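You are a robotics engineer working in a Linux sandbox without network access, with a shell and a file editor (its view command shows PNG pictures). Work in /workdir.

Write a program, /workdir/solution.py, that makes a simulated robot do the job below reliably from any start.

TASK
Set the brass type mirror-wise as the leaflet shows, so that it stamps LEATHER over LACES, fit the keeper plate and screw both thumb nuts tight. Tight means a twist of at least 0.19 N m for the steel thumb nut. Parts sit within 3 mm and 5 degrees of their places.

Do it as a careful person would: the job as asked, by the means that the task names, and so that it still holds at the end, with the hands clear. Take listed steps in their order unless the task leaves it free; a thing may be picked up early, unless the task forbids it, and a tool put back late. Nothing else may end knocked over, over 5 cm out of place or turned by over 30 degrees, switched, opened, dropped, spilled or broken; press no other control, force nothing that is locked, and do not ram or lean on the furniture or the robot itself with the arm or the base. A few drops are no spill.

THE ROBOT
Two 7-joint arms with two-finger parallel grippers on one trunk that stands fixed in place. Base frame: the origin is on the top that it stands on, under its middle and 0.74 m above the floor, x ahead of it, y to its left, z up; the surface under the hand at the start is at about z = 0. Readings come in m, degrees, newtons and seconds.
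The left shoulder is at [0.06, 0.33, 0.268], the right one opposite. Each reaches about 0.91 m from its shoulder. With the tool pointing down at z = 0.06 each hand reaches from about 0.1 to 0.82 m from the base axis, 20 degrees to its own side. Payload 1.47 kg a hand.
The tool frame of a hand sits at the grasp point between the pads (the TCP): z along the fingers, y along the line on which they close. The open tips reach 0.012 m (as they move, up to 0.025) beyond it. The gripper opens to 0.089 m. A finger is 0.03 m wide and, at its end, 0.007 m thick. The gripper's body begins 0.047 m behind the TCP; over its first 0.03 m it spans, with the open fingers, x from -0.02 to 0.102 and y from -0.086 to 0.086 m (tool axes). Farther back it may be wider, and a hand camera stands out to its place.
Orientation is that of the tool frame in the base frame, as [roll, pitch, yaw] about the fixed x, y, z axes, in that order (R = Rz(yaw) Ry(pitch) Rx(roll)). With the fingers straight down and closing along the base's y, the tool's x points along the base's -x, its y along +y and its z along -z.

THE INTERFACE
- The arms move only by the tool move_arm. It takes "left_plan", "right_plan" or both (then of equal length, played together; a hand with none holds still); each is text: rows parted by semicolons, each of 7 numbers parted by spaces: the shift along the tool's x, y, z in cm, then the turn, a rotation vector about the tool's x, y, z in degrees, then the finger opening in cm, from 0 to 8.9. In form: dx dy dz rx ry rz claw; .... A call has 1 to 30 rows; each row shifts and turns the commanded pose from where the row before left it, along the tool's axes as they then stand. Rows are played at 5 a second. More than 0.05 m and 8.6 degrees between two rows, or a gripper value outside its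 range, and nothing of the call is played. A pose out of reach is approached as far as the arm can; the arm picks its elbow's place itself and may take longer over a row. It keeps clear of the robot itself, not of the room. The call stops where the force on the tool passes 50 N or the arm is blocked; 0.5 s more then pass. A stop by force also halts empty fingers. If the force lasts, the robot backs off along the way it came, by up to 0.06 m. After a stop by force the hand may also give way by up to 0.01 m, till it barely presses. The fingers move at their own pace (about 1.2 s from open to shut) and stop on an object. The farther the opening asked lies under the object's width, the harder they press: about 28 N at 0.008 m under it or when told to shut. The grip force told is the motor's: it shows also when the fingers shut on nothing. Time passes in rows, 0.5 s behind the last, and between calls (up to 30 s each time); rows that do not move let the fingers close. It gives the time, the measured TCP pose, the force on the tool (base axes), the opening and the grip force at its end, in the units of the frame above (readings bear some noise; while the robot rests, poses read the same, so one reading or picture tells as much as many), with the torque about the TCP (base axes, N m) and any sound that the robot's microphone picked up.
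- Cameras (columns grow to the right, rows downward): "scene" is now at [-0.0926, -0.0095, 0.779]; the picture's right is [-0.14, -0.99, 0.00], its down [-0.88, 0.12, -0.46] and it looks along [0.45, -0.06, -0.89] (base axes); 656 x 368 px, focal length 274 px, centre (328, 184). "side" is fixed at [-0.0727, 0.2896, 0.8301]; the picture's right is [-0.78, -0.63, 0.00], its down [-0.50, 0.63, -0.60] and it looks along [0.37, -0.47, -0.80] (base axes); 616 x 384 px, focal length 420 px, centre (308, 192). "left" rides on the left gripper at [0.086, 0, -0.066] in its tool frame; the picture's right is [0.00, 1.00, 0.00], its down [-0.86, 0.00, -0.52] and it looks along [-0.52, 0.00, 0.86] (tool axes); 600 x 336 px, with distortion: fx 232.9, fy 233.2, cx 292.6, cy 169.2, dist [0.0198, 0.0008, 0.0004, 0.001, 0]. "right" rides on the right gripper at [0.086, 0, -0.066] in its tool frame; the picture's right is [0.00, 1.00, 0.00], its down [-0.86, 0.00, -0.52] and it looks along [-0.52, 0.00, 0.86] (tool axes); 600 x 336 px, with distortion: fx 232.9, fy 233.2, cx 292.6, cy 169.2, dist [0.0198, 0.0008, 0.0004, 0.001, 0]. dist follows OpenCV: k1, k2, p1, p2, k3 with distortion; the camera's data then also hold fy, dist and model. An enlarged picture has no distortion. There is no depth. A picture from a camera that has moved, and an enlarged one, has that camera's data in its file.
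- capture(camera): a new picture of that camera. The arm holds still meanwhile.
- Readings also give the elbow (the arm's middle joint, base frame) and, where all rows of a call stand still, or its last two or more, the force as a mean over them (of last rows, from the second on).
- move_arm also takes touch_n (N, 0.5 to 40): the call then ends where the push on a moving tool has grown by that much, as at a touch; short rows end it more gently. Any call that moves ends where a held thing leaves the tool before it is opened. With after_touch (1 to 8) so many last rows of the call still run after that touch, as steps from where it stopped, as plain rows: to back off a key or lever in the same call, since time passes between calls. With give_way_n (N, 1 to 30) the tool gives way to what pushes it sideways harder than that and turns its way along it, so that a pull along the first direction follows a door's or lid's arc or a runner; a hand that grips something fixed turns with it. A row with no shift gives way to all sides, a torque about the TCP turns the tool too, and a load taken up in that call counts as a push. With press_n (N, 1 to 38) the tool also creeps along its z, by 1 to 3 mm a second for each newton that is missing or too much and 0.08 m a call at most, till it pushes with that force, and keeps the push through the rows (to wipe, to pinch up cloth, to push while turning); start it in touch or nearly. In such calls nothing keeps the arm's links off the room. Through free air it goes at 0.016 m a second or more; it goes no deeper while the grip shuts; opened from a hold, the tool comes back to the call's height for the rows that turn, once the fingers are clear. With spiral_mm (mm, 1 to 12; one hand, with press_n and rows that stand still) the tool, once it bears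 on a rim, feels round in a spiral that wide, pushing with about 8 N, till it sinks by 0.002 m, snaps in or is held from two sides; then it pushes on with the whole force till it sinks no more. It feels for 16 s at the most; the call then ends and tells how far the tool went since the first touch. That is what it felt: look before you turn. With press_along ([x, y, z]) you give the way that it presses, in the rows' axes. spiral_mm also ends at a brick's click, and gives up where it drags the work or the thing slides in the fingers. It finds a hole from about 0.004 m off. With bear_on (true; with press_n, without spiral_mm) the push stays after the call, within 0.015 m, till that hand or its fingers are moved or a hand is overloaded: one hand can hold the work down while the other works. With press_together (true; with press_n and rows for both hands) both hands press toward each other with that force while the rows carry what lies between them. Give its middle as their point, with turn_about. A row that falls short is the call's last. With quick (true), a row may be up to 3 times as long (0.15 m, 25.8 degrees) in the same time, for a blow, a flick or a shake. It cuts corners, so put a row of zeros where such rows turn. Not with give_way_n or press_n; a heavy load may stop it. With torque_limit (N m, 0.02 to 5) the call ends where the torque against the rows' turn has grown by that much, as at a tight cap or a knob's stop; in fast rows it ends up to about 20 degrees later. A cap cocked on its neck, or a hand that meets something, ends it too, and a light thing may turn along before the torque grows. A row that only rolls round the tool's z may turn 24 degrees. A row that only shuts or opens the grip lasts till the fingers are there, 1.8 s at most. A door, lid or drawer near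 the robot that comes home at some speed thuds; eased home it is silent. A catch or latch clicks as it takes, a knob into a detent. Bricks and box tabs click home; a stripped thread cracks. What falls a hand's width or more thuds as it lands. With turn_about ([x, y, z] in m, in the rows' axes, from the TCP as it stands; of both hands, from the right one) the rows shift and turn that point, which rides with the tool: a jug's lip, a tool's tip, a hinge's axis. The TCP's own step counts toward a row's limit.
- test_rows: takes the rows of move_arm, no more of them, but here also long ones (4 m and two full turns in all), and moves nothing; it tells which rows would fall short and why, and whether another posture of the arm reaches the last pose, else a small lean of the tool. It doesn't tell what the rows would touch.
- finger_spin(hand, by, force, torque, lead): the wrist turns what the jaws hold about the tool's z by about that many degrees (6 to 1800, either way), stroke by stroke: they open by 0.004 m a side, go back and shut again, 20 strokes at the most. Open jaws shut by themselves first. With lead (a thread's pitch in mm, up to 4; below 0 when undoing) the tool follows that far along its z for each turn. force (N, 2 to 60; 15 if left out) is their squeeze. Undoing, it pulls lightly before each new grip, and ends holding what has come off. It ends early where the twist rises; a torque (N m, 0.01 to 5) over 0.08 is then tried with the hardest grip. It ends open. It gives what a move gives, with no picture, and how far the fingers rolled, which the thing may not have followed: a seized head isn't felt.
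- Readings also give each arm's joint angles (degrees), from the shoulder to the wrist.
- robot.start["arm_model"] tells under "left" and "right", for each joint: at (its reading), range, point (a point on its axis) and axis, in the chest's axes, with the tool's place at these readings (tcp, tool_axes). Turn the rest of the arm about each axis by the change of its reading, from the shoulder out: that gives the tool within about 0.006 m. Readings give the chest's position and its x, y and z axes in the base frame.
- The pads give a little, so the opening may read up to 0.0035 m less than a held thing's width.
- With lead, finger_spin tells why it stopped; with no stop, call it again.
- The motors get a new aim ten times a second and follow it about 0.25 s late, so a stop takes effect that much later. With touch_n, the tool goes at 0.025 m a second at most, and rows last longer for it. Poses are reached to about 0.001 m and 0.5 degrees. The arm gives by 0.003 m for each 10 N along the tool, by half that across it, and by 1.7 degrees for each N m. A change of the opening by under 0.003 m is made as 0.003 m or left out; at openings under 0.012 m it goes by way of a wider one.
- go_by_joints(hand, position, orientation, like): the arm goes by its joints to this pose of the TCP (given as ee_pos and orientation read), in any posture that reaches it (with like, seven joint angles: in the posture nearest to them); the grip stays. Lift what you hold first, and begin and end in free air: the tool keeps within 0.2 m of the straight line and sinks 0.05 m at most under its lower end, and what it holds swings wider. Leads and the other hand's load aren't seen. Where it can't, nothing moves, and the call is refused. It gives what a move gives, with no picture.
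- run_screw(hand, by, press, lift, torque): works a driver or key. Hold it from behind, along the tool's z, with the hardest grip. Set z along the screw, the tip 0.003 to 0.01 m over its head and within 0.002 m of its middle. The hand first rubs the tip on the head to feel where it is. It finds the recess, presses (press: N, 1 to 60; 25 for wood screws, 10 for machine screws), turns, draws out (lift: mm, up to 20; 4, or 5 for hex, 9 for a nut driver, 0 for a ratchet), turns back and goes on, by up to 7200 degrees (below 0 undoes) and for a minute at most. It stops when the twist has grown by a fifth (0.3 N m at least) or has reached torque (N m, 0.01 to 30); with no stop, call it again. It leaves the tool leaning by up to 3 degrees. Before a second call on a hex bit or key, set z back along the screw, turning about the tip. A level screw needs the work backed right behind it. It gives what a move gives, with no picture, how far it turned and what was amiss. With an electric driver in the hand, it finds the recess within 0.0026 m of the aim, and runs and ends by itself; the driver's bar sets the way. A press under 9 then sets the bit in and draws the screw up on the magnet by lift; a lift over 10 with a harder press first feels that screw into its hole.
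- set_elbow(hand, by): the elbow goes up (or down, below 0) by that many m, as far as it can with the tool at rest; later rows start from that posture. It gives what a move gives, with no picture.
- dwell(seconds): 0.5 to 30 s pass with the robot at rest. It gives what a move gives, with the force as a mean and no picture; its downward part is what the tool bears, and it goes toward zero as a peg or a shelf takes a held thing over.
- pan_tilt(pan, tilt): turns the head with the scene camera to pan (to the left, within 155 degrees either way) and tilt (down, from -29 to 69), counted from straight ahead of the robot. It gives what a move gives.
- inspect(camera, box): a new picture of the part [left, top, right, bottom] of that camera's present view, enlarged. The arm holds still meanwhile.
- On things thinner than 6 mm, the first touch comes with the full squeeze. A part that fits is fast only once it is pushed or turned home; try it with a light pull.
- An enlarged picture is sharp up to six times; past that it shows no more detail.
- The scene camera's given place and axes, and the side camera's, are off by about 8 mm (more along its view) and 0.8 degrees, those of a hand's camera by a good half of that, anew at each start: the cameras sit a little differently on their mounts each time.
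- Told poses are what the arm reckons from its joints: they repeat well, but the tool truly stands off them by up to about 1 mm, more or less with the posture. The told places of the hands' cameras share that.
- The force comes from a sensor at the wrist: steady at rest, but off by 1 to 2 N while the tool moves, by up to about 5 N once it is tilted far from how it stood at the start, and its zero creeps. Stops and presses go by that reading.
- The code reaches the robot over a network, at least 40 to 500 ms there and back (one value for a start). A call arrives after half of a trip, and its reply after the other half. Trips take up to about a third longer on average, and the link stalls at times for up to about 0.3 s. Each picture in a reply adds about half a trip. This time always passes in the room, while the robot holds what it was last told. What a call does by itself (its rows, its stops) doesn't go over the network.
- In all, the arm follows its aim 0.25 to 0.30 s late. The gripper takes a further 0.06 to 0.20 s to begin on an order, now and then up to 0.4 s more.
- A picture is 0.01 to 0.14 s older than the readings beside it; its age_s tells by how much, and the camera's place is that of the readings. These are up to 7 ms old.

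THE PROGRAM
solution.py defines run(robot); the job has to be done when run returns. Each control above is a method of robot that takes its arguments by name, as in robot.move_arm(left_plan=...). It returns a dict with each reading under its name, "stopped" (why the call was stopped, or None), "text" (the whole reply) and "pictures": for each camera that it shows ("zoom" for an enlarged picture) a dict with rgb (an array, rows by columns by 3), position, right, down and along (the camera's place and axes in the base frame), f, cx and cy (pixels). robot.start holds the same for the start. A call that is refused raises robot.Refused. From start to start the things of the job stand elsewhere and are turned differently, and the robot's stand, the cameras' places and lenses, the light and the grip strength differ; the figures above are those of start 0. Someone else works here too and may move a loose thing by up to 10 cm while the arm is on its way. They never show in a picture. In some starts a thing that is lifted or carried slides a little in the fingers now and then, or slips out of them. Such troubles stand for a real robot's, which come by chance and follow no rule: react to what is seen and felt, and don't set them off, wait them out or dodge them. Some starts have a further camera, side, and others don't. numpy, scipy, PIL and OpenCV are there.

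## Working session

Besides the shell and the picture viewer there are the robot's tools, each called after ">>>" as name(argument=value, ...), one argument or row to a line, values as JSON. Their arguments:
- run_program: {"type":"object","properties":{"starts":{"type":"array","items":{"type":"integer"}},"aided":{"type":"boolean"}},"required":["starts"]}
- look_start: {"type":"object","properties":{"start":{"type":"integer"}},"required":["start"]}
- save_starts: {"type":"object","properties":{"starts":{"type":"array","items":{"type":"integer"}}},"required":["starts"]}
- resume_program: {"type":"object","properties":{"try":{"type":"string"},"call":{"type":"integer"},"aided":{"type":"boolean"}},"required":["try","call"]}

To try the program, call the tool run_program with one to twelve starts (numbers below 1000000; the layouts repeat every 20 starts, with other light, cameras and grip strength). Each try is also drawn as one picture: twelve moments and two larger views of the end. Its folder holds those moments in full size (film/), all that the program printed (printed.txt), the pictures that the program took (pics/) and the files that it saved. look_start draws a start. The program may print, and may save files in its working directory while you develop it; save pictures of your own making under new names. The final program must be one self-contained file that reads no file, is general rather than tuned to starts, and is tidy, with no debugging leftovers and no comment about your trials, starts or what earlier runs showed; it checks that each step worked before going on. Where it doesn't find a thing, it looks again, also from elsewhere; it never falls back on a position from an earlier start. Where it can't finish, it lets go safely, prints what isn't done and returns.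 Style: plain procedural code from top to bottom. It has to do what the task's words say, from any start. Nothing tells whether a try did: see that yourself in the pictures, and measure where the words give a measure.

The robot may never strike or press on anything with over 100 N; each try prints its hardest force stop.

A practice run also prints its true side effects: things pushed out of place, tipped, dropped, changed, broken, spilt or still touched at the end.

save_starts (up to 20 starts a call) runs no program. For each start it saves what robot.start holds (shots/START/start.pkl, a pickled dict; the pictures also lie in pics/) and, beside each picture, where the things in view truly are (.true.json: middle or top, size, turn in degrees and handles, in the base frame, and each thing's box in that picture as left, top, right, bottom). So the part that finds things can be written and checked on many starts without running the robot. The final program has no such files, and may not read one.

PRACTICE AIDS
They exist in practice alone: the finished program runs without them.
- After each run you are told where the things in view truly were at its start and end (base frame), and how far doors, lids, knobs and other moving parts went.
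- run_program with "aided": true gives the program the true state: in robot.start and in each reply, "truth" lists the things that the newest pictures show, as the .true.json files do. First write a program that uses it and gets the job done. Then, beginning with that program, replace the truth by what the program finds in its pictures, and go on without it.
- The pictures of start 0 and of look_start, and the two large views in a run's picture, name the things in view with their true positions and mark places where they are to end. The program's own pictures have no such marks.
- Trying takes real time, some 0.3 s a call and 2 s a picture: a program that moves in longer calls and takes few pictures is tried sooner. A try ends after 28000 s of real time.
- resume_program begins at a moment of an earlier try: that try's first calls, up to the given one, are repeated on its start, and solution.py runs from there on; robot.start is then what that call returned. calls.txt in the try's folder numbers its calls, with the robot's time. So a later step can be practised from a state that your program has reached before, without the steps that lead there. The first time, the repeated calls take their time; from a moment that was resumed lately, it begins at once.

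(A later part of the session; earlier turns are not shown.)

```bash
cd /workdir && cat src/8_stock.py src/9_grips.py
```

```text
# ---------------------------------------------------------------- keeping track of the things

def hand_cost(job, hand, tool, strain):
    """How unwelcome it is to bring this hand to a pose; more so where something went wrong near it before."""
    arm = job.arms[hand]
    setbacks = sum(2 if np.trace(past[:3, :3].T @ tool[:3, :3]) > 2.8 else 0.4
                   for past in arm.setbacks if np.hypot(*(past - tool)[:2, 3]) < 0.04)
    return (0.5 * (arm.parked and not job.arms[other(hand)].parked) + apart(arm.aim, tool)[1] / 360
            + 32 * max(0, strain - 0.75) ** 2 + setbacks)


def look_at(job, spot, standpoints, span, hands=HANDS):
    """Views of a spot from whichever hand suits; standpoints say where the spot is to lie in the tool's frame."""
    options = []
    for hand in hands:
        for yaw, tilt, spread in ((y, t, s) for y in range(0, 360, 30) for t in (0, 20, -20, 40) for s in (1, 0.5)):
            goals = [tool_down(spot, yaw, tilt) @ pose(np.multiply(point, (-1, -spread, -1))) for point in standpoints]
            strain = max(strain_at(hand, goal) for goal in goals)
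            if strain < 1:
                cost = max(hand_cost(job, hand, goal, strain) for goal in goals)
                options.append((cost + abs(tilt) / 25 + 1 / spread, hand, goals))
    tries = 0
    for _, hand, goals in sorted(options, key=RATING):
        if clearance(goals, hand_solid(OPEN), obstacles(job, hand)).min() > 0.015:
            if apart(job.arms[hand].aim, goals[-1])[0] < apart(job.arms[hand].aim, goals[0])[0]:
                goals.reverse()
            views = [hand_view(job, hand, spot, span) for goal in goals if not travel(job, hand, goal, OPEN)]
            tries += 1
            if len(views) > len(goals) / 2 or tries > 3:
                return views
    return []


def lacking(job):
    return [kind for kind, count in COUNTS.items()
            for _ in range(count - sum(thing.kind == kind for thing in job.things))]


def identify(job, views, spot, reach):
    """The block or nut that the views show near a spot, or None."""
    found = find_block(job, views, spot, reach, BLOCK_RESTS)
    if found is None or found.score < 1:
        rivals = [found, find_nut(job, views, spot, reach)]
        if rivals[1] is None and max(brass_near(job, view, spot, reach) for view in views) > BRASS_AREA / 2:
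            rivals.append(find_block(job, views, spot, reach, BLOCK_LEANS))
        found = max(filter(None, rivals), key=lambda thing: thing.score, default=None)
    return found


def examine(job, spot, reach=0.02, expected=None):
    """Looks closely at a spot, and enters and returns the block or nut that lies there, if one is lacking.

    A nut is taken to lie the same way round as the expected pose.
    """
    views = look_at(job, spot, CLOSE_LOOKS, 0.08 + 2 * reach)
    thing = identify(job, views, spot, reach) if views else None
    if thing is None or thing.kind not in lacking(job):
        return None
    if thing.kind == "nut" and expected is not None and thing.pose[:3, 2] @ expected[:3, 2] < -0.5:
        thing.pose = thing.pose @ turn(y=180)
    job.things.append(thing)
    return thing


def forget(job, thing):
    job.things = [known for known in job.things if known is not thing]


def look_again(job, thing):
    """Replaces what is known of a thing by what is seen at its place now."""
    forget(job, thing)
    if thing.kind == "plate":
        examine_plate(job, thing.pose[:3, 3])
    else:
        examine(job, thing.pose[:3, 3], expected=thing.pose)


def examine_plate(job, spot):
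    views = look_at(job, spot, WIDE_LOOKS, 0.42)
    plate = find_plate(job, views, spot, 0.12) if views else None
    if plate is not None:
        job.things.append(plate)
    return plate


def overviews(job, by_hand):
    """Wide views of the whole bench, one after another: from the head, or from the hands."""
    if by_hand:
        for x, y in ((-0.1, -0.3), (0.1, -0.3), (0.12, 0), (-0.13, 0), (0.1, 0.3), (-0.1, 0.3)):
            yield from look_at(job, apply(job.bench, (x, y, -0.02)), WIDE_LOOKS[:1], 0.5)
    else:
        for hand in HANDS:
            park(job, hand)
        yield from [scene_view(job, apply(job.bench, (0.02, y, -0.02)), 0.72) for y in (-0.2, 0.2)]


def plate_of(job):
    """The keeper plate; it is searched for if its place is not known."""
    for thing in job.things:
        if thing.kind == "plate":
            return thing
    lost_at, job.lost_at = job.lost_at, None
    if lost_at is not None and examine_plate(job, np.array([*lost_at[:2], HOLDER_TOP])):
        return plate_of(job)
    middle = apply(job.bench, (-0.05, 0, 0))
    for by_hand in (False, True):
        for view in overviews(job, by_hand):
            glimpse = find_plate(job, [view], middle, 0.25)
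            plate = glimpse and examine_plate(job, glimpse.pose[:3, 3])
            if plate:
                return plate
    raise RuntimeError("the keeper plate is not to be found")


def striking_spots(job, by_hand, least):
    """Places that stand out in wide views by a least weight, as (place, reach)."""
    visited = []
    for view in overviews(job, by_hand):
        spots = [spot for weight, spot in find_spots(job, view) if weight > least]
        count = len(lacking(job))
        for spot in sorted(spots[:count], key=lambda place: place[1]) + spots[count:]:
            known = [thing.pose[:3, 3] for thing in job.things] + visited
            if all(np.hypot(*(spot - place)[:2]) > 0.016 for place in known):
                visited.append(spot)
                yield spot, 0.02


def spots_on_work(job):
    """Places on the holder and on the plate, where wide views don't tell what lies there."""
    for frame in (job.holder, plate_of(job).pose):
        yield from ((apply(frame, (0, y, 0.005)), 0.04) for y in (-0.075, 0, 0.075))


def likely_spots(job):
    """Places to look for what is lacking, as (place, reach), from the likely to the far-fetched."""
    lost_at, job.lost_at = job.lost_at, None
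    if lost_at is not None:
        yield np.array([*lost_at[:2], 0.025]), 0.035
    for _ in range(2):
        yield from striking_spots(job, False, 0.33)
    if lost_at is not None:
        yield from spots_on_work(job)
    for by_hand, least in ((True, 0.33), (False, 0.14), (True, 0.2)):
        yield from striking_spots(job, by_hand, least)
    yield from spots_on_work(job)


def take_stock(job, *kinds):
    """Searches, ever more thoroughly, until all things of these kinds are known."""
    spots = likely_spots(job)
    while set(kinds) & set(lacking(job)):
        spot = next(spots, None)
        if spot is None:
            return
        examine(job, *spot)


def track_holder(job):
    """Looks whether the holder has been shifted; if so, all that is set in it has gone along."""
    views = look_at(job, job.holder[:3, 3], WIDE_LOOKS, 0.42)
    if not views:
        return
    known = job.arms[views[0].hand].holder
    guesses = [known @ turn(z=yaw) for yaw in range(-40, 41, 2)]
    guess = best_matches(views, np.vstack([HOLDER_OUTLINE, HOLDER_HANDLE]), None, guesses, (0.11, 0.11), 2 * MM)[0][1]
    screens = joined([thing_solid(thing) for thing in job.things if not thing.done])
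    fits = [fit_pose(views, HOLDER_OUTLINE, None, start, (3, 3, 0.01, 0.01, 0.01, 2), (4, 3, 2, 1.2), screens)
            for start in (known, guess)]
    seen, support = max(fits, key=SUPPORT)
    distance, angle = apart(known, seen)
    if support > 0.7 and (distance > MM or angle > 0.5):
        step = seen @ inverse(known)
        job.holder = step @ job.holder
        for arm in job.arms.values():
            arm.holder = step @ arm.holder
        for thing in job.things:
            thing.pose = step @ thing.pose if thing.done else thing.pose


# ---------------------------------------------------------------- choosing a grip

def patch(*spans):
    """Points that fill a box given as (x0, x1, y0, y1, z0, z1) in mm."""
    axes = [np.linspace(low, high, int((high - low) / 1.5) + 1) for low, high in np.reshape(spans, (3, 2))]
    return np.stack(np.meshgrid(*axes), axis=-1).reshape(-1, 3) * MM


def hold(axis, width, face, least, cost=0.0, shun=None):
    """A way to hold a thing: the pads close along an axis, cover a least share of a face, and shun a part."""
    return Record(axis=np.array(axis, float), width=width * MM, face=face, least=least, cost=cost, shun=shun)


HOLDS = {"block": [hold((0, 1, 0), 18, patch(-8, 8, 0, 0, -4.4, 9), 0.3, shun=patch(-8, 8, 0, 0, -12.2, -4.4)),
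                   hold((1, 0, 0), 16, patch(0, 0, -9, 9, -11.4, 9), 0.22),
                   hold((0, 1, 0), 23, patch(-8, 8, 0, 0, -11.4, -4.4), 0.7, 2),
                   hold((0, 0, 1), 24.4, patch(-5, 5, -6, 6, 0, 0), 0.6, 4)],
         "nut": [hold(turn(z=yaw)[:3, 1], 25, patch(0, 0, 0, 0, -4.2, 4.2), 0.6) for yaw in range(0, 180, 15)]
         + [hold((0, 0, 1), 10, patch(-8, 8, -8, 8, 0, 0), 0.4)],
         "plate": [hold((1, 0, 0), 60, patch(0, 0, -12, 12, -1.6, 1.6), 0.6),  # by its edges
                   hold((1, 0, 0), 14.4, patch(0, 0, -12, 12, -1.6, 1.6), 0.6, 4)]}  # by the bar between its windows
PAD_SHIFTS = np.array([pose((x * MM, 0, z * MM)) for z in (-5, -3, -1, 0.7, 2, 3, 4.5, 7)
                       for x in (0, -4, 4, -8, 8, -11, 11, -12.5, 12.5, -14, 14, -17, 17)])
TILTS = np.arange(-30, 66, 5)


def under_pads(helds, points, width, margin):
    """For each way of holding, the share of the points that lie between the pads, grown by a margin."""
    local = points @ helds[:, :3, :3].transpose(0, 2, 1) + helds[:, None, :3, 3]
    return ((np.abs(local[..., 0]) < 15 * MM + margin) & (local[..., 2] < fingertip(width) + margin)).mean(axis=1)


def square_frames(thing, way):
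    """Tool frames that close along a hold's axis or nearly so, each with the thing's pose once the pads square it."""
    for axis in (sign * thing.pose[:3, :3] @ way.axis for sign in (1, -1)):
        rise = 90 - slant(axis)
        level_tool = tool_down(thing.pose[:3, 3], heading(axis) - 90)
        for roll in (rise * (abs(rise) > 4),) if thing.kind == "plate" else (0, -10, 10, -20, 20, -30, 30):
            if abs(roll - rise) < (5.5 if thing.kind == "nut" else 11.5):
                square = level_tool @ turn(x=-roll)
                askew = (abs(roll) + abs(roll - rise)) / 5
                yield square, square @ turn(x=rise) @ inverse(level_tool) @ thing.pose, askew


def grip_options(job, thing, suits):
    for way in HOLDS[thing.kind]:
        for square, squared, askew in square_frames(thing, way):
            for tilt in TILTS:
                middle = square @ turn(y=tilt) @ pose((0, 0, -fingertip(way.width)))
                tools = middle @ PAD_SHIFTS
                helds = inverse(tools) @ squared
                share = under_pads(helds, way.face, way.width, -0.5 * MM)
                good = (share >= way.least) & (clearance(tools, finger_solid(way.width), TABLE_SOLID) > 1.2 * MM)
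                if way.shun is not None:
                    good &= under_pads(helds, way.shun, way.width, 2 * MM) == 0
                costs = way.cost + askew + abs(tilt) / 60 + 4 * (1 - share) ** 2 + 20 * np.abs(PAD_SHIFTS[:, 0, 3])
                for hand in HANDS if good.any() else ():
                    strain = max(strain_at(hand, raised(middle, height)) for height in (0, 0.08))
                    if strain < 1:
                        later = suits(hand, helds[good], way.width) + hand_cost(job, hand, middle, strain)
                        yield Record(hand=hand, way=way, costs=costs[good] + later, tools=tools[good],
                                     helds=helds[good])


def plan_grip(job, thing, suits):
    """The best grip on a thing, or None. suits(hand, helds, width) gives what each way of holding costs later on."""
    avoid = {hand: obstacles(job, hand, thing) for hand in HANDS}
    best, least = None, np.inf
    for group in sorted(grip_options(job, thing, suits), key=lambda option: option.costs.min()):
        width = group.way.width
        for spare, extra in ((9 * MM, 0), (5.5 * MM, 1.5)):
            worth = np.flatnonzero(group.costs + extra < least)
            if len(worth):
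                solid = joined([hand_solid(width + spare), finger_solid(width)])
                gaps = np.minimum(*(clearance(raised(group.tools[worth], height), solid, avoid[group.hand], 4 * MM)
                                    for height in (0, 0.012)))
                costs = np.where(gaps > MM, group.costs[worth] + extra + (4 - gaps / MM) ** 2 / 8, np.inf)
                if costs.min() < least:
                    k, least = worth[costs.argmin()], costs.min()
                    best = Record(hand=group.hand, tool=group.tools[k], held=group.helds[k], width=width,
                                  opening=width + spare, cost=least)
    return best


def laying_costs(kind, helds, width):
    """For each way of holding and each tilt of the tool, how good it is to set the thing down so."""
    attitudes = np.array([tool_down((0, 0, 0), 0, tilt) for tilt in TILTS])
    rows = (attitudes @ helds[:, None])[..., 2, :]
    lowest = (rows[..., :3] @ corners(SOLIDS[kind]).reshape(-1, 3).T).min(axis=-1) + rows[..., 3]
    room = (attitudes[:, 2, :3] @ corners(hand_solid(width + 8 * MM)).reshape(-1, 3).T).min(axis=-1) - lowest
    lean = np.degrees(np.arccos(np.clip(rows[..., 2], -1, 1)))
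    if kind == "block":
        costs = np.select([lean < 23, np.abs(lean - 93) < 18, lean > 168],
                          [(lean / 13) ** 2, 30 + ((lean - 93) / 10) ** 2, 60], np.inf)
    else:
        costs = np.select([lean < 40, np.abs(lean - 90) < 13, lean > 160],
                          [(lean / 15) ** 2, 30 + ((lean - 90) / 5) ** 2, 60], np.inf)
    awkward = np.maximum(0, 4 - room / MM) ** 2 / 4 + (TILTS / 50) ** 2
    return np.where(room > 1.5 * MM, costs + awkward, np.inf)


def suits_laying(kind):
    return lambda _, helds, width: laying_costs(kind, helds, width).min(axis=1)


def suits_slot(job, place, margin):
    """Rates grips by whether the hand can set a block in its place, past the blocks that are set already."""
    done = [thing_solid(thing) for thing in job.things if thing.done]
    avoid = joined([placed(job.holder @ pose((0, -margin, 0)), HOLDER_SOLID), *done])

    def costs(hand, helds, width):
        centred = helds.copy()
        centred[:, 1, 3] = 0
        tools = job.holder @ place.local @ pose((margin, 0, 0)) @ inverse(centred)
        lean = slant(-tools[0, :3, 2])
        if abs(width - 18 * MM) > 1.5 * MM or lean > 21 or strain_at(hand, tools[0]) > 1:
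            return np.inf
        gaps = clearance(tools, joined([finger_solid(width - 3 * MM), finger_solid(width + 2 * MM)]), avoid)
        return np.where(gaps > margin / 3, lean / 4, np.inf)
    return costs


def suits_studs(job):
    """Rates grips on the plate: square, in its middle, and within reach at the holder."""
    def costs(hand, helds, width):
        tool = job.holder @ inverse(helds[0])
        if slant(-tool[:3, 2]) > 3 or strain_at(hand, tool) > 1:
            return np.inf
        return 100 * np.abs(helds[:, 0, 3]) + 300 * np.abs(fingertip(width) - helds[:, 2, 3] - 4.5 * MM)
    return costs


def suits_spinning(stud):
    """Rates grips on a nut: the tool must turn about the nut's own axis."""
    def costs(hand, helds, width):
        depth = fingertip(width) - helds[:, 2, 3]
        square = (helds[:, 2, 2] < -0.998) & (np.abs(helds[:, 0, 3]) < MM) & (depth < 3.5 * MM)
        return np.where(square, np.linalg.norm(stud - shoulder(hand)), np.inf)
    return costs


def free_spots(job, hand, load):
    """Places on the board, other than where it was, to set a load down and handle it; the best first."""
    spots = apply(job.bench, [(x * MM, side * y * MM, BOARD_TOP - HOLDER_TOP) for x in range(-100, 111, 15)
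                               for y in range(150, 271, 15) for side in (-1, 1)])
    taken = [thing.pose[:2, 3] for thing in job.things + [load]]
    taken += list(placed(job.bench, RESTS_SOLID)[0][:, :2, 3])
    room = np.linalg.norm(spots[:, None, :2] - np.array(taken), axis=2).min(axis=1)
    near_base = np.min([np.linalg.norm((spots - shoulder(h))[:, :2], axis=1) for h in HANDS], axis=0)
    way = np.linalg.norm(spots[:, :2] - job.arms[hand].aim[:2, 3], axis=1)
    costs = 100 * np.maximum(0, 0.06 - room) + 20 * np.maximum(0, 0.3 - near_base) + 2 * way
    return spots[np.argsort(costs)]
```

```bash
cd /workdir && cat src/a_handle.py src/b_type.py
```

```text
# ---------------------------------------------------------------- picking up and putting down

def lift(job, hand, height=0.04):
    return slide(job, hand, raised(job.arms[hand].aim, height), stride=0.012)


def release(job, hand, spare=8 * MM):
    """Opens the fingers a little and draws them straight up."""
    arm = job.arms[hand]
    set_grip(job, hand, arm.grip.width + spare)
    arm.load = None
    lift(job, hand)


def holding(job, hand):
    return -5 * MM < job.reading[hand + "_grip_width"] - job.arms[hand].grip.width < 2 * MM


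def pick(job, thing, grip):
    """Takes hold of a thing and lifts it. Where that fails, the hand is left empty and the thing is looked for."""
    hand, arm = grip.hand, job.arms[grip.hand]
    hover = raised(grip.tool, 0.04)
    if travel(job, hand, hover, grip.opening):
        return False
    view = hand_view(job, hand, thing.pose[:3, 3], 0.3 if thing.kind == "plate" else 0.09)
    frame, support = fit_pose([view], model_of(thing.kind, thing.letter), CORES[thing.kind], thing.pose,
                              (2, 2, 0.1, 0.2, 0.2, 0.01 if thing.kind == "nut" else 2), (3, 2, 1.2, 0.8),
                              surroundings(job, thing))
    if support > 0.55 and apart(frame, thing.pose)[0] < 3 * MM:
        tool = frame @ inverse(thing.pose) @ grip.tool
        if not (settle(job, hand, raised(tool, 0.032)) or slide(job, hand, tool, stride=4 * MM, touch_n=6)):
            arm.grip = grip
            set_grip(job, hand, grip.width - 8 * MM)
            grip.held = pose(apply(inverse(tool_pose(job.reading, hand)), tool[:3, 3]) * [1, 0, 1]) @ grip.held
            if holding(job, hand) and not (slide(job, hand, raised(arm.aim, 0.01), stride=3 * MM, touch_n=10)
                                           and holding(job, hand)):
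                forget(job, thing)
                arm.load = thing
                lift(job, hand, 0.03)
                return still_held(job, hand)
            set_grip(job, hand, grip.opening)
        arm.setbacks.append(tool)
        lift(job, hand)
    look_again(job, thing)
    return False


def still_held(job, hand):
    """Tells whether the load is still between the fingers; if not, it counts as lost."""
    arm = job.arms[hand]
    if arm.load is not None and not holding(job, hand):
        arm.load, job.lost_at = None, apply(tool_pose(job.reading, hand), arm.grip.held[:3, 3])
    return arm.load is not None


def look_in_hand(job, hand):
    """Measures how the load sits between the fingers. Tells whether it was made out."""
    arm = job.arms[hand]
    thing, held = arm.load, arm.grip.held
    model, core = model_of(thing.kind, thing.letter), CORES[thing.kind]
    view = hand_view(job, hand, apply(arm.aim, held[:3, 3]), 0.3 if thing.kind == "plate" else 0.075)
    closing_in = (1.2, 0.8, 0.5) if thing.kind == "block" else (1.5, 1, 0.8)

    def fit(guess, spread, reaches):
        """A pose near the guess, rated by its support and by how little it has turned since it was gripped."""
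        def place(numbers, _=None):
            return view.tool @ moved_to(pose(rotvec=numbers[3:]) @ guess, guess[:3, 3] + numbers[:3] * MM)

        numbers, support = fit_edges([view], model, core, place, np.array(spread), np.array(reaches) * MM)
        frame = inverse(view.tool) @ place(numbers)
        return support - apart(held, frame)[1] / 200, frame

    rating, seen = fit(held, (1.5, 0.7, 0.15, 0.3, 1, 0.7), (2, *closing_in))
    slid = (0.5, 1, 0.5), [(0, 0, 0)]  # how freely the load may turn in the fit, and turns to begin from
    swung = (0.5, 6, 0.5), [(0, y, 0) for y in (0, -10, 10, -22, 22)]
    askew = (4, 6, 4), [(x, 0, z) for x in (0, -7, 7) for z in (0, -8, 8)]
    for play_room, turns in (slid, swung, askew):
        if rating < 0.7:
            guesses = [moved_to(turn(*angles) @ held, held[:3, 3] + np.array([x, 0, z]) * MM)
                       for angles in turns for x in (0, -3, 3, -6, 6) for z in (0, 3, 6)]
            rough = sorted((fit(guess, (3, 1, 3, *play_room), (2.5, 1.5)) for guess in guesses), key=RATING)
            rival = max((fit(guess, (2, 1, 2, *play_room), closing_in) for _, guess in rough[-4:]), key=RATING)
            rating, seen = rival if rival[0] > rating + 0.08 else (rating, seen)
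    if rating > 0.5:
        arm.grip.held = seen
    return rating > 0.5


def laying_pose(job, hand, spot, yaw):
    """The tool's pose that sets the load down on a spot, as nearly upright as the grip allows."""
    grip, kind = job.arms[hand].grip, job.arms[hand].load.kind
    costs = laying_costs(kind, grip.held[None], grip.width)[0]
    attitude = tool_down((0, 0, 0), yaw, TILTS[costs.argmin()] if np.isfinite(costs.min()) else 0)
    load = placed(attitude @ grip.held, SOLIDS[kind])
    lowest = corners(joined([load, placed(attitude, finger_solid(grip.width))]))[..., 2].min()
    return moved_to(attitude, spot - [*(attitude @ grip.held)[:2, 3], lowest])


def put_down(job, hand):
    """Sets the load, if it is still there, down on a free part of the board and looks how it lies."""
    arm = job.arms[hand]
    thing, avoid, tried = arm.load, obstacles(job, hand), []
    for spot in free_spots(job, hand, thing) if thing else ():
        if any(np.linalg.norm(spot - place) < 0.04 for place in tried) or len(tried) > 5:
            continue
        solid = joined([hand_solid(arm.grip.width + 8 * MM), placed(arm.grip.held, SOLIDS[thing.kind])])
        options = []
        for yaw in range(0, 360, 15):
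            tool = laying_pose(job, hand, spot, yaw)
            strain = max(strain_at(hand, raised(tool, height)) for height in (0, 0.08))
            if strain < 1 and clearance([raised(tool, 4 * MM)], solid, avoid)[0] > 3.5 * MM:
                options.append((hand_cost(job, hand, tool, strain), yaw))
        if not options:
            continue
        tried.append(spot)
        yaw = min(options)[1]
        stopped = travel(job, hand, raised(laying_pose(job, hand, spot, yaw), 0.03))
        if still_held(job, hand) and not stopped:
            look_in_hand(job, hand)
            tool = laying_pose(job, hand, spot, yaw)
            slide(job, hand, raised(tool, 0.025))
            way = between(arm.aim, raised(tool, 4 * MM), stride=3 * MM)
            play(job, hand, way + between(way[-1], raised(tool, -4 * MM), stride=0.8 * MM), touch_n=4)
            if arm.aim[2, 3] < tool[2, 3] + 9 * MM:
                expected = arm.aim @ arm.grip.held
                release(job, hand)
                examine(job, spot, expected=expected)
                break
            lift(job, hand)
        if not still_held(job, hand):
            break
    if arm.load is not None:
        raise RuntimeError(f"there is no room to put the {thing.kind} down")


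def way_out(job, thing):
    """The level shift that brings a thing farthest from all that stands beside it."""
    frames, halves = joined([surroundings(job, thing), placed(job.leaflet, LEAFLET_SOLID)])
    beside = corners((frames, halves))[..., 2].max(axis=1) > corners(thing_solid(thing))[..., 2].min() + 2 * MM

    def room(shift):
        path = [pose(shift * part) @ thing.pose for part in (0.1, 0.3, 0.6, 1)]
        gaps = clearance(path, SOLIDS[thing.kind], (frames[beside], halves[beside]), 0.03)
        return gaps.sum() + 5 * min(gaps.min(), 0)
    return max((turn(z=angle)[:3, 0] * 0.03 for angle in range(0, 360, 15)), key=room)


def drag(job, thing):
    """Draws a thing that no hand can grip out into the open, under the tips of the shut fingers."""
    shift, points = way_out(job, thing), corners(thing_solid(thing)).reshape(-1, 3)
    top = points[points[:, 2] > points[:, 2].max() - 3 * MM].mean(axis=0)
    top = thing.pose[:3, 3] if thing.kind == "plate" else top
    options = []
    for hand in HANDS:
        avoid = obstacles(job, hand, thing)
        for yaw, tilt, x in ((y, t, x) for y in range(0, 360, 15) for t in (0, 20, -20) for x in (0, -9, 9)):
            tool = tool_down(top, yaw, tilt) @ pose((x * MM, 0, -fingertip(0)))
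            strain = max(strain_at(hand, raised(tool, height)) for height in (0, 0.08))
            gap = clearance([tool, pose(shift) @ tool], hand_solid(0), avoid, 5 * MM).min() if strain < 1 else 0
            if gap > MM:
                options.append((hand_cost(job, hand, tool, strain) + abs(tilt) / 5 + abs(x) / 9 - gap / MM, hand, tool))
    if not options:
        raise RuntimeError(f"no hand can get at a {thing.kind}")
    _, hand, tool = min(options, key=RATING)
    arm = job.arms[hand]
    if not travel(job, hand, raised(tool, 0.03), 0):
        if slide(job, hand, raised(tool, -5 * MM), stride=1.5 * MM, touch_n=3):
            slide(job, hand, pose(shift) @ arm.aim, stride=1.5 * MM, press_n=4)
            thing.pose = pose(shift / 2) @ thing.pose
        lift(job, hand)
    arm.setbacks.append(tool)
    look_again(job, thing)


def rearrange(job, thing):
    """Moves a thing to a free spot, righting it as far as it can. If it is hemmed in, makes room round it."""
    movers = [known for known in job.things
              if not known.done and known.kind != "plate" and apart(known.pose, thing.pose)[0] < 0.07]
    for mover in sorted(movers, key=lambda known: apart(known.pose, thing.pose)[0]):
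        grip = plan_grip(job, mover, suits_laying(mover.kind))
        if grip is not None:
            if pick(job, mover, grip):
                put_down(job, grip.hand)
            return
    drag(job, thing)


# ---------------------------------------------------------------- setting the type

def type_places():
    """The places of the letters in the order of setting. As the type is mirrored, a word runs from right to left."""
    places = []
    for word, x, half_length in ROWS:
        for k, letter in enumerate(word):
            local = pose((x, -half_length + (2 * k + 1) * BLOCK_HALF[0], BLOCK_HALF[2] - SLOT_DEPTH), (0, 0, -90))
            places.append(Record(letter=letter, local=local, word=word, last=k == len(word) - 1, block=None, tries=0,
                                 name=f"letter {k + 1} of {word}"))
    return places


def sight_holder(job, hand, target, span, lengthwise=1.0):
    """The holder's pose as this hand's camera shows it from where it is now."""
    arm = job.arms[hand]
    view = hand_view(job, hand, target, span)
    screens = [thing_solid(thing) for thing in job.things]
    if arm.load is not None:
        screens.append(placed(view.tool @ arm.grip.held, SOLIDS[arm.load.kind]))
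    frame, support = fit_pose([view], HOLDER_OUTLINE, None, arm.holder, (1, lengthwise, 0.01, 0.01, 0.01, 0.3),
                              (2, 1.2, 0.8), joined(screens))
    return frame if support > 0.5 else None


def feel_for_fit(job, hand):
    """Lets the load, which bears on a rim, feel round in a small spiral until it sinks."""
    play(job, hand, [job.arms[hand].aim] * 3, press_n=6, spiral_mm=3)


def insert(job, hand, place):
    """Lowers the held block into its place and slides it up to its neighbour. Returns the holder as seen, or None."""
    arm = job.arms[hand]

    def tool_at(gap, height, aside=0.0):
        return holder @ pose((aside, gap, height)) @ place.local @ inverse(arm.grip.held)

    def offset():
        """Where the block is from its place: aside, along the slot and up."""
        return (tool_pose(job.reading, hand) - tool_at(0, 0))[:3, 3] @ holder[:3, :3]

    above = SLOT_DEPTH + 2.5 * MM
    for _ in range(2):
        holder, gap = arm.holder, 3 * MM
        stopped = travel(job, hand, tool_at(gap, 0.03))
        if not still_held(job, hand) or stopped or not look_in_hand(job, hand):
            return None
        holder = sight_holder(job, hand, (job.holder @ place.local)[:3, 3], 0.17, 0.05)
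        if holder is None or not np.isfinite(suits_slot(job, place, 0)(hand, arm.grip.held[None], arm.grip.width)):
            return None
        stopped = slide(job, hand, tool_at(gap, above), stride=3 * MM, touch_n=5)
        if place.last and not stopped:  # there is little room left, so the neighbour is felt for first
            slide(job, hand, tool_at(-2.5 * MM, above), stride=0.7 * MM, touch_n=3)
            gap = offset()[1] + MM
        if not (stopped or settle(job, hand, tool_at(gap, above))):
            slide(job, hand, tool_at(gap, -2.5 * MM), stride=MM, touch_n=8)
            if 2.5 * MM < offset()[2] < above and still_held(job, hand):
                feel_for_fit(job, hand)
            aside, gap, floor = offset()
            if floor < 2.5 * MM and still_held(job, hand):
                slide(job, hand, tool_at(gap, floor + 0.5 * MM, aside))
                if not place.last:
                    slide(job, hand, tool_at(-2.5 * MM, floor + 0.5 * MM, aside), stride=0.7 * MM, touch_n=3)
                    slide(job, hand, tool_pose(job.reading, hand))
                return holder
        lift(job, hand, 0.02)
        if not still_held(job, hand):
            return None
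    return None


def sits_in(views, place, holder):
    """Tells whether the views show the right letter standing in a place."""
    nominal = holder @ place.local
    fits = [fit_pose(views, LETTER_EDGES[place.letter], None, nominal @ pose((-slack, 0, 0)), (1.5, 1.5, 0.3, 1, 1, 2),
                     (2, 1.2, 0.8, 0.5)) for slack in (0, 1.6 * MM)]
    frame, support = max(fits, key=SUPPORT)
    letter, frame, likeness = read_letter(views, frame)
    distance, angle = apart(frame, nominal)
    return support > 0.6 and likeness > 0.7 and letter == place.letter and distance < 2.7 * MM and angle < 4


def review_type(job):
    """Looks over the letters set so far. From a faulty one on, a row counts as loose. Tells whether all are sound."""
    track_holder(job)
    faulty = [place for place in job.places if place.block is not None]
    for spot in ((0, 0, 0.016), (0, -0.03, 0.016), (0, 0.03, 0.016)):
        views = look_at(job, apply(job.holder, spot), CLOSE_LOOKS, 0.19) if faulty else []
        if views:
            holder, _ = fit_pose(views, HOLDER_OUTLINE, None, job.arms[views[0].hand].holder,
                                 (1, 1, 0.01, 0.01, 0.01, 0.3), (2, 1.2, 0.8), surroundings(job))
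            faulty = [place for place in faulty if not sits_in(views, place, holder)]
    for place in job.places:
        if place.block and any(bad.word == place.word and bad.local[1, 3] <= place.local[1, 3] for bad in faulty):
            place.block.done, place.block = False, None
    return not faulty


def stray_on_holder(job):
    """A loose block or nut that lies on the holder, the one nearest to the rows' open ends, or None."""
    strays = [(apply(inverse(job.holder), thing.pose[:3, 3]), thing) for thing in job.things
              if not thing.done and thing.kind != "plate"]
    strays = [(y + 10 * z, thing) for (x, y, z), thing in strays if abs(x) < 0.04 and abs(y) < 0.107]
    return max(strays, key=RATING, default=(0, None))[1]


def next_block(job, letter):
    """The loose block that has this letter or, if none shows it, one whose face is hidden."""
    for _ in range(3):
        take_stock(job, "block")
        loose = [thing for thing in job.things if thing.kind == "block" and not thing.done]
        fitting = [block for block in loose if block.letter in (letter, None)]
        if fitting:
            return min(fitting, key=lambda block: (block.letter is None, round(slant(block.pose[:3, 2]) / 60),
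                                                   apart(block.pose, job.holder)[0]))
        for block in loose:
            forget(job, block)
    raise RuntimeError(f"no block with the letter {letter} is to be found")


def work_on(job, place):
    """Takes one step toward filling a place: rights the block for it, or sets it."""
    block, grip = next_block(job, place.letter), None
    if block.letter and slant(block.pose[:3, 2]) < 8:
        grip = plan_grip(job, block, suits_slot(job, place, 2 * MM))
    if grip is None:
        rearrange(job, block)
    elif pick(job, block, grip):
        holder = insert(job, grip.hand, place)
        if holder is None:
            put_down(job, grip.hand)
        else:
            release(job, grip.hand, 4 * MM)
            block.done, block.pose, place.block = True, job.holder @ place.local, block
            job.things.append(block)
            if sits_in([hand_view(job, grip.hand, block.pose[:3, 3], 0.09)], place, holder):
                return
        take_stock(job, "block")
        review_type(job)


def set_type(job):
    plate_of(job)
    take_stock(job, "block", "nut")
    while True:
        place = next((place for place in job.places if place.block is None), None)
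        if place is None and stray_on_holder(job) is None and review_type(job):
            return
        place = place or job.places[-1]
        place.tries += 1
        if place.tries > 30:
            raise RuntimeError(f"{place.name} does not go into its place")
        take_stock(job, "block")
        if stray_on_holder(job) is not None:
            rearrange(job, stray_on_holder(job))
        elif place.block is None:
            work_on(job, place)
```

```bash
cd /workdir && cat src/c_plate.py src/d_nuts.py src/e_run.py; cat dev/build.py dev/hook_log.py dev/hook_fault.py
```

```text
# ---------------------------------------------------------------- the keeper plate

PLATE_SEAT = pose((0, 0, PLATE_HALF[2]))
PLATE_REST = pose((-0.1, 0, -6 * MM))


def lower_plate(job, hand):
    """Lowers the held plate over the type and the studs. Tells whether it got down to the holder."""
    arm = job.arms[hand]

    def tool_at(x=0, y=0, z=0):
        return holder @ pose((x, y, z)) @ PLATE_SEAT @ inverse(arm.grip.held)

    def is_down():
        return job.reading[hand + "_ee_pos"][2] - tool_at()[2, 3] < reach + 2.5 * MM

    for _ in range(3):
        holder = arm.holder
        stopped = travel(job, hand, tool_at(-0.05, 0.035 * np.sign(arm.grip.held[0, 1]), 0.035))
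        if not still_held(job, hand) or stopped or not look_in_hand(job, hand):
            return False
        holder = sight_holder(job, hand, job.holder[:3, 3], 0.35)
        if holder is None or slant(-arm.grip.held[:3, 2]) > 15:
            return False
        reach = max(0, (holder @ PLATE_SEAT)[2, 3] - PLATE_HALF[2]  # the fingers may stand out below the plate
                    - corners(placed(tool_at(), finger_solid(arm.grip.width)))[..., 2].min())
        if not (slide(job, hand, tool_at(z=0.03), stride=0.015, rest=1) or settle(job, hand, tool_at(z=0.02))):
            slide(job, hand, tool_at(z=reach - 2 * MM), stride=MM, touch_n=7)
            if not is_down() and still_held(job, hand):
                feel_for_fit(job, hand)
            if is_down() and still_held(job, hand):
                return True
        if not still_held(job, hand):
            return False
        lift(job, hand, 0.025)
    return False


def put_plate_back(job, hand):
    """Lays the plate, if it is still held, down on its rails."""
    arm = job.arms[hand]
    if still_held(job, hand):
        yaw = 180 * round(heading((inverse(job.bench) @ arm.aim @ arm.grip.held)[:3, 0]) / 180)
        tool = job.bench @ PLATE_REST @ turn(z=yaw) @ inverse(arm.grip.held)
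        travel(job, hand, raised(tool, 0.04))
    if still_held(job, hand):
        slide(job, hand, raised(arm.aim, tool[2, 3] - arm.aim[2, 3] - 0.012), stride=1.5 * MM, touch_n=5)
        release(job, hand)


def plate_seated(job, plate):
    offset = inverse(job.holder @ PLATE_SEAT) @ plate.pose
    return np.hypot(*offset[:2, 3]) < 3 * MM and offset[2, 3] < 1.8 * MM and np.linalg.norm(rotvec_of(offset)) < 1.5


def fit_plate(job):
    for _ in range(12):
        plate = plate_of(job)
        if plate_seated(job, plate) and review_type(job):
            plate.done, plate.pose = True, job.holder @ PLATE_SEAT
            return
        ready = all(place.block for place in job.places) and stray_on_holder(job) is None
        grip = plan_grip(job, plate, suits_studs(job))
        if grip is None:
            rearrange(job, plate)
        elif pick(job, plate, grip):
            if ready and grip.width > PLATE_HALF[0] and lower_plate(job, grip.hand):
                release(job, grip.hand)
                examine_plate(job, job.holder[:3, 3])
            elif still_held(job, grip.hand):
                put_plate_back(job, grip.hand)
                set_type(job)
    raise RuntimeError("the keeper plate does not go on")


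# ---------------------------------------------------------------- the thumb nuts

THREAD_START = 7 * MM  # a nut that has found the stud stands no higher over the plate


def nut_seat(holder, side, height=0.0):
    """Where a nut is when it lies at a height over the plate, on the stud at one side."""
    return apply(holder, (0, side * STUD_Y, 2 * PLATE_HALF[2] + NUT_HALF[2] + height))


def spinning_attitude(hand, point):
    """The tool's attitude, straight down, that leaves the wrist room to turn either way."""
    yaw = min(range(0, 360, 5), key=lambda angle: abs(posture(hand, tool_down(point, angle))[1][6]))
    return tool_down((0, 0, 0), yaw)


def start_nut(job, hand, side):
    """Lowers the held nut over the end of a stud. Tells whether it came to bear on the thread."""
    arm = job.arms[hand]
    attitude = spinning_attitude(hand, nut_seat(job.holder, side))

    def tool_at(height):
        return moved_to(attitude, nut_seat(holder, side, height) - apply(attitude, arm.grip.held[:3, 3]))

    def offset():
        return (tool_pose(job.reading, hand) - tool_at(0))[:3, 3]

    for _ in range(3):
        holder = arm.holder
        stopped = travel(job, hand, tool_at(0.035))
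        if not still_held(job, hand) or stopped or not look_in_hand(job, hand) or arm.grip.held[2, 2] > -0.995:
            return False
        holder = sight_holder(job, hand, nut_seat(job.holder, 0.7 * side), 0.17)
        if holder is None:
            return False
        if not (slide(job, hand, tool_at(0.014), stride=3 * MM, touch_n=5) or settle(job, hand, tool_at(0.014))):
            slide(job, hand, tool_at(0), stride=0.8 * MM, touch_n=5)
            if offset()[2] > THREAD_START and still_held(job, hand):
                feel_for_fit(job, hand)
            if not still_held(job, hand):
                return False
            if offset()[2] < 2.5 * MM:  # it sinks to the plate unturned, so it is the wrong way round
                arm.grip.held = arm.grip.held @ turn(y=180)
            elif offset()[2] < THREAD_START + MM and np.hypot(*offset()[:2]) < 3.5 * MM:
                return True
        lift(job, hand, 0.025)
    return False


def spinning_pose(tool):
    """The tool set upright, at the height where its pads reach a nut anywhere on the stud."""
    upright = level(tool @ turn(y=180)) @ turn(y=180)
    return moved_to(upright, (*tool[:2, 3], HOLDER_TOP + 2 * PLATE_HALF[2] + 3.5 * MM + fingertip(2 * NUT_HALF[0])))


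def tighten(job, hand, turns):
    """Turns the nut between the fingers, a turn at a time, until the wrist twice feels the twist asked for.

    Returns "tight" then, "free" if all the turns met no twist, and otherwise None.
    """
    arm, stops = job.arms[hand], []
    for _ in range(turns):
        job.reading = job.robot.finger_spin(hand=hand, by=360, lead=1, torque=NUT_TORQUE)
        arm.aim, arm.load = tool_pose(job.reading, hand), None
        stops.append(job.reading["stopped"] or "")
        set_grip(job, hand, SPINNING_OPENING)
        tight = len(stops) > 1 and all("torque asked" in stop for stop in stops[-2:])
        if tight or "nothing" in stops[-1] or slide(job, hand, spinning_pose(arm.aim), stride=MM, touch_n=6):
            break
    lift(job, hand, 0.05)
    unwinding = np.linspace(0, SIDE[hand] * job.reading[hand + "_joint angles"][6], 11)
    play(job, hand, [arm.aim @ turn(z=angle) for angle in unwinding])
    return "tight" if tight else "free" if stops == [""] * turns else None


def nut_on_stud(job, side):
    """The nut that sits on a stud, or None."""
    views = look_at(job, nut_seat(job.holder, side), CLOSE_LOOKS, 0.12)
    fits = [fit_pose(views, NUT_EDGES, NUT_CORE, pose(nut_seat(job.holder, side, height * MM)),
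                     (1.5, 1.5, 1.5, 4, 4, 0.01), (2.5, 2, 1.2, 0.8), surroundings(job)) for height in (0, 3, 6, 9)]
    frame, support = max(fits, key=SUPPORT)
    if support < 0.65 or np.hypot(*(frame[:3, 3] - nut_seat(job.holder, side))[:2]) > 4 * MM:
        return None
    return Record(kind="nut", pose=frame, done=False, score=support, letter=None)


def return_to_nut(job, nut):
    """Puts the open fingers of the nearer hand round a nut on its stud. Returns that hand, or None."""
    middle = nut.pose[:3, 3]
    hand = min(HANDS, key=lambda name: np.linalg.norm(middle - shoulder(name)))
    tool = spinning_pose(moved_to(spinning_attitude(hand, middle), middle))
    stopped = (travel(job, hand, raised(tool, 0.035), SPINNING_OPENING) or settle(job, hand, raised(tool, 0.025))
               or slide(job, hand, tool, stride=2 * MM, touch_n=6))
    return None if stopped else hand


def bring_nut(job, side):
    """Takes one step toward getting a loose nut onto a stud. Returns the hand that holds it there, or None."""
    take_stock(job, "nut")
    loose = [thing for thing in job.things if thing.kind == "nut" and not thing.done]
    if not loose:
        raise RuntimeError("a thumb nut is not to be found")
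    seat = nut_seat(job.holder, side)
    nut = stray_on_holder(job) or min(loose, key=lambda thing: -side * thing.pose[1, 3])
    grip = plan_grip(job, nut, suits_spinning(seat))
    if grip is None:
        rearrange(job, nut)
    elif pick(job, nut, grip):
        if start_nut(job, grip.hand, side):
            return grip.hand
        put_down(job, grip.hand)
        track_holder(job)
    return None


def fit_nut(job, side):
    outcome, was_down = None, False
    for _ in range(20):
        nut = nut_on_stud(job, side) if "nut" in lacking(job) else None
        height = np.inf if nut is None else nut.pose[2, 3] - nut_seat(job.holder, side)[2]
        down = height < 1.5 * MM
        if down and outcome == "tight":
            nut.done = True
            job.things.append(nut)
            return
        wrong_way = down and was_down and outcome == "free"
        if height < THREAD_START + MM and not wrong_way:
            hand = return_to_nut(job, nut)
        else:
            if nut is not None:
                nut.pose = nut.pose @ turn(y=180 * wrong_way)
                job.things.append(nut)
            hand, down = bring_nut(job, side), False
        outcome, was_down = hand and tighten(job, hand, 4 if down else 10), down
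    raise RuntimeError("a thumb nut does not get tight")


# ---------------------------------------------------------------- the job

def let_go(job, hand):
    """Sets down whatever a hand still holds, and takes the hand out of the way."""
    arm = job.arms[hand]
    for lay_down in (put_plate_back if arm.load and arm.load.kind == "plate" else put_down, lower_here, park):
        try:
            if job.leaflet is not None and (lay_down is park or arm.load is not None):
                lay_down(job, hand)
        except Exception as trouble:
            print(f"The {hand} hand: {trouble}.")


def lower_here(job, hand):
    """Lowers the load straight down until it touches, and releases it."""
    arm = job.arms[hand]
    slide(job, hand, moved_to(arm.aim, (*arm.aim[:2, 3], 0.02)), stride=3 * MM, touch_n=4)
    release(job, hand)


def run(robot):
    job = new_job(robot)
    steps = [("finding the work", lambda: set_up(job)),
             ("setting the type", lambda: set_type(job)),
             ("fitting the keeper plate", lambda: fit_plate(job)),
             ("tightening the right thumb nut", lambda: fit_nut(job, -1)),
             ("tightening the left thumb nut", lambda: fit_nut(job, 1))]
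    for k, (_, step) in enumerate(steps):
        try:
            step()
        except Exception as trouble:
            print(f"Stopped, as {trouble}. Not done: {', '.join(name for name, _ in steps[k:])}.")
            break
    else:
        print("The type is set, the keeper plate is on and both thumb nuts are tight.")
    for hand in sorted(HANDS, key=lambda name: job.arms[name].load is None):
        let_go(job, hand)
import sys,glob
s=''.join(open(f).read() for f in sorted(glob.glob('/workdir/src/*.py'))).rstrip()+'\n'
for h in sys.argv[1:]: s+='\n\n'+open(h).read()
open('/workdir/solution.py','w').write(s)
compile(s,'solution.py','exec')
import pickle, time, sys, traceback
np.set_printoptions(precision=1,suppress=True,linewidth=200)
LOG=[]; JT=open('joints.txt','w'); TXT=open('log.txt','w'); G={'depth':0,'calls':0}
def say(*a):
    j=G.get('job'); TXT.write('%6.1f c%-4d'%(j.reading['t'] if j else 0,G['calls'])+'  '*G['depth']+' '.join(str(x) for x in a)+'\n'); TXT.flush()
def P(f): return '%s %s'%(f[:3,3]*1000,rotvec_of(f))
def TH(t): return 'None' if t is None else '%s %s %s tilt%.0f yaw%.1f s%.2f'%(t.kind,t.letter,t.pose[:3,3]*1000,slant(t.pose[:3,2]),heading(t.pose[:3,0]),getattr(t,'score',0))
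_mv=make_view
def make_view(picture,correction):
    v=_mv(picture,correction); v.png=cv2.imencode('.jpg',picture['rgb'],[1,95])[1]; v.call=G['calls']; G.setdefault('views',[]).append(v); return v
def wrapf(name,before=None,after=None):
    f=globals()[name]
    def g(*a,**k):
        if before: say(name,before(*a,**k)); G['depth']+=1
        try: r=f(*a,**k)
        finally:
            if before: G['depth']-=1
        if after:
            s=after(r,*a,**k)
            if s is not None: say('=',name,s)
        return r
    globals()[name]=g
def keepviews(tag,views,extra):
    LOG.append((tag,G['calls'],[{k:x for k,x in vars(v).items() if k!='rgb'} for v in views],extra))
def snap(j): return pickle.loads(pickle.dumps(Record(**{k:x for k,x in vars(j).items() if k not in('robot','reading','lenses')})))
_play=play
def play(job,hand,poses,opening=None,**o):
    r=_play(job,hand,poses,opening,**o); R=job.reading
    JT.write('%.0f c%d %s j %s el %s tcp %s yaw %.0f tilt %.0f st %.2f roll %.0f %s\n'%(R['t'],G['calls'],hand[0],np.round(R[hand+'_joint angles']).astype(int),np.round(np.array(R[hand+'_elbow'])*1000).astype(int),np.round(np.array(R[hand+'_ee_pos'])*1000).astype(int),swing_and_yaw(tool_pose(R,hand))[1],slant(-tool_pose(R,hand)[:3,2]),posture(hand,tool_pose(R,hand))[0],posture(hand,tool_pose(R,hand))[1][6],' '.join(l for l in R['text'].split('\n') if 'out of reach' in l)[:300])); JT.flush()
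    if r or (o and o.get('touch_n') not in (5,6)): say('  move',hand,o,'err',(np.array(R[hand+'_ee_pos'])-poses[-1][:3,3])*1000,'F',np.array(R[hand+'_contact_force']),'w%.1f'%(R[hand+'_grip_width']*1000),'TOUCH' if 'as much as was asked' in (r or '') else (r or '')[:110])
    return r
wrapf('cross',after=lambda r,*a,**k: r and r[:150])
wrapf('work_on',lambda j,p:p.name)
wrapf('review_type',lambda j:'',lambda r,j:r)
wrapf('drag',lambda j,t:TH(t))
wrapf('track_holder',None,lambda r,j:P(inverse(j.bench)@j.holder))
wrapf('rearrange',lambda j,t:TH(t))
wrapf('put_down',lambda j,h:h)
wrapf('overviews',lambda j,b:b)
_sh=still_held
def still_held(job,hand):
    had=job.arms[hand].load; r=_sh(job,hand)
    if had and not r: say('LOST',had.kind,job.lost_at*1000)
    return r
wrapf('examine',after=lambda r,j,s,*a,**k:'%s -> %s'%(s[:2]*1000,TH(r)))
wrapf('examine_plate',after=lambda r,j,s,*a:TH(r))
wrapf('look_at',after=lambda r,j,s,*a,**k:keepviews('look',r,(s,snap(j))))
wrapf('pick',lambda j,t,g:'%s | %s w%.0f open%.0f tilt%.0f cost%.1f held %s'%(TH(t),g.hand,g.width*1000,g.opening*1000,slant(-g.tool[:3,2]),g.cost,g.held[:3,3]*1000),lambda r,j,t,g:'%s w%.1f'%(r,j.reading[g.hand+'_grip_width']*1000))
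_lih=look_in_hand
def look_in_hand(job,hand):
    a=job.arms[hand]; h0=a.grip.held; s=snap(job); r=_lih(job,hand); keepviews('inhand',G['views'][-1:],(hand,s,a.grip.held))
    say('in hand',r,'shift',(a.grip.held[:3,3]-h0[:3,3])*1000,'rot',rotvec_of(a.grip.held@inverse(h0)),'sup %.2f'%G['sup'],TR(a.load.kind,(G['views'][-1].tool@a.grip.held)[:3,3])); return r
def TR(kind,p):
    T=[np.array(t.get('centre',t.get('top'))) for t in G.get('truth',[]) if kind in t['name']]
    if not T: return ''
    d=min((t-p for t in T),key=np.linalg.norm); return 'TRUE-EST %s'%(d@G['job'].holder[:3,:3]*1000)
_fe=fit_edges
def fit_edges(*a,**k):
    r=_fe(*a,**k); G['sup']=r[1]; return r
_hv=hand_view
def hand_view(job,hand,target,span):
    v=_hv(job,hand,target,span)
    who=sys._getframe(1).f_code.co_name
    if who in('pick','work_on','sight_holder'): keepviews(who,[v],(hand,target,snap(job)))
    return v
wrapf('sight_holder',after=lambda r,j,h,*a:'None' if r is None else P(inverse(j.arms[h].holder)@r)+' sup %.2f '%G['sup']+TR('holder',apply(r,(0.039,0,0))))
wrapf('insert',None,lambda r,*a:'FAILED' if r is None else None)
wrapf('start_nut',lambda j,h,s:s,lambda r,*a:r)
wrapf('tighten',lambda j,h,*a:h,lambda r,*a:r)
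wrapf('nut_on_stud',None,lambda r,*a:TH(r))
wrapf('lower_plate',lambda j,h:h,lambda r,*a:r)
_si=sits_in
_rl=read_letter
def read_letter(*a):
    G['rl']=_rl(*a); return G['rl']
def sits_in(views,place,holder):
    r=_si(views,place,holder); l,f,k=G['rl']
    say('sits',r,place.letter,l,'like %.2f sup %.2f'%(k,G['sup']),P(inverse(holder@place.local)@f))
    return r
_nj=new_job
class Counter:
    def __init__(s,r): s.r=r; s.start=r.start; s.Refused=r.Refused
    def __getattr__(s,n):
        f=getattr(s.r,n)
        def g(**k):
            G['calls']+=1; R=f(**k)
            if R.get('truth'): G['truth']=R['truth']
            for line in R['text'].split('\n'):
                if any(w in line for w in('sound','heard','thud','crack','click')): say('  SOUND',line[:150])
            if 'right_elbow' in R and G.get('job') and G['job'].holder is not None: G['elbow']=min(G.get('elbow',0),R['right_elbow'][1]-G['job'].holder[1,3])
            if n=='go_by_joints': h=k['hand']; JT.write('%.0f c%d HOP %s j %s like %s %s\n'%(R['t'],G['calls'],h[0],np.round(R[h+'_joint angles']).astype(int),np.round(k['like']).astype(int),R['stopped']))
            if n=='finger_spin': h=k['hand']; say('spin',k,'z %.1f'%(R[h+'_ee_pos'][2]*1000),np.array(R[h+'_ee_pos'][:2])*1000,'j7',R[h+'_joint angles'][6],R['stopped'],{x:R[x] for x in R if not x.startswith(('left','right','chest','head')) and x not in('text','pictures','truth','t','stopped')},R['text'].split('\n')[-1][:200])
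            return R
        return g
def new_job(robot):
    G['job']=_nj(robot); return G['job']
_run=run
def print(*a):
    if sys.exc_info()[0] not in (None,RuntimeError): say('Error',traceback.format_exc())
    say('PRINT',*a); __import__('builtins').print(*a)
def run(robot):
    t0=time.process_time()
    try: _run(Counter(robot))
    except Exception:
        say(traceback.format_exc()); print(traceback.format_exc()[-500:])
    finally:
        say('end cpu %.0f elbow %.2f'%(time.process_time()-t0,G.get('elbow',0)))
        pickle.dump((LOG,snap(G['job'])),open('log.pkl','wb'))
import random
_cross0=cross; RND=random.Random(); FAULT={'block':0.3,'nut':0.4,'plate':0.6}; NF={'block':0,'nut':0,'plate':0}; MAXF={'block':7,'nut':3,'plate':2}
def cross(job,hand,goal,opening=None):
    arm=job.arms[hand]
    if arm.load is None or RND.random()>FAULT[arm.load.kind] or NF[arm.load.kind]>=MAXF[arm.load.kind]: return _cross0(job,hand,goal,opening)
    kind=arm.load.kind; NF[kind]+=1
    u=RND.choice([RND.random(),0.75+0.25*RND.random(),1.0]); a,b=arm.aim[:3,3],goal[:3,3]
    p=a+(b-a)*u+[RND.gauss(0,.008),RND.gauss(0,.008),0]; p[2]=(max(TRAVEL_Z,b[2]) if u<1 and kind!='plate' else b[2])
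    _cross0(job,hand,moved_to(goal,p))
    say('FAULT drop',kind,'u %.2f'%u,apply(inverse(job.holder),p)*1000)
    set_grip(job,hand,arm.grip.width+0.012); play(job,hand,[arm.aim]*2); set_grip(job,hand,arm.grip.width-0.008)
    return 'it left the tool'
```

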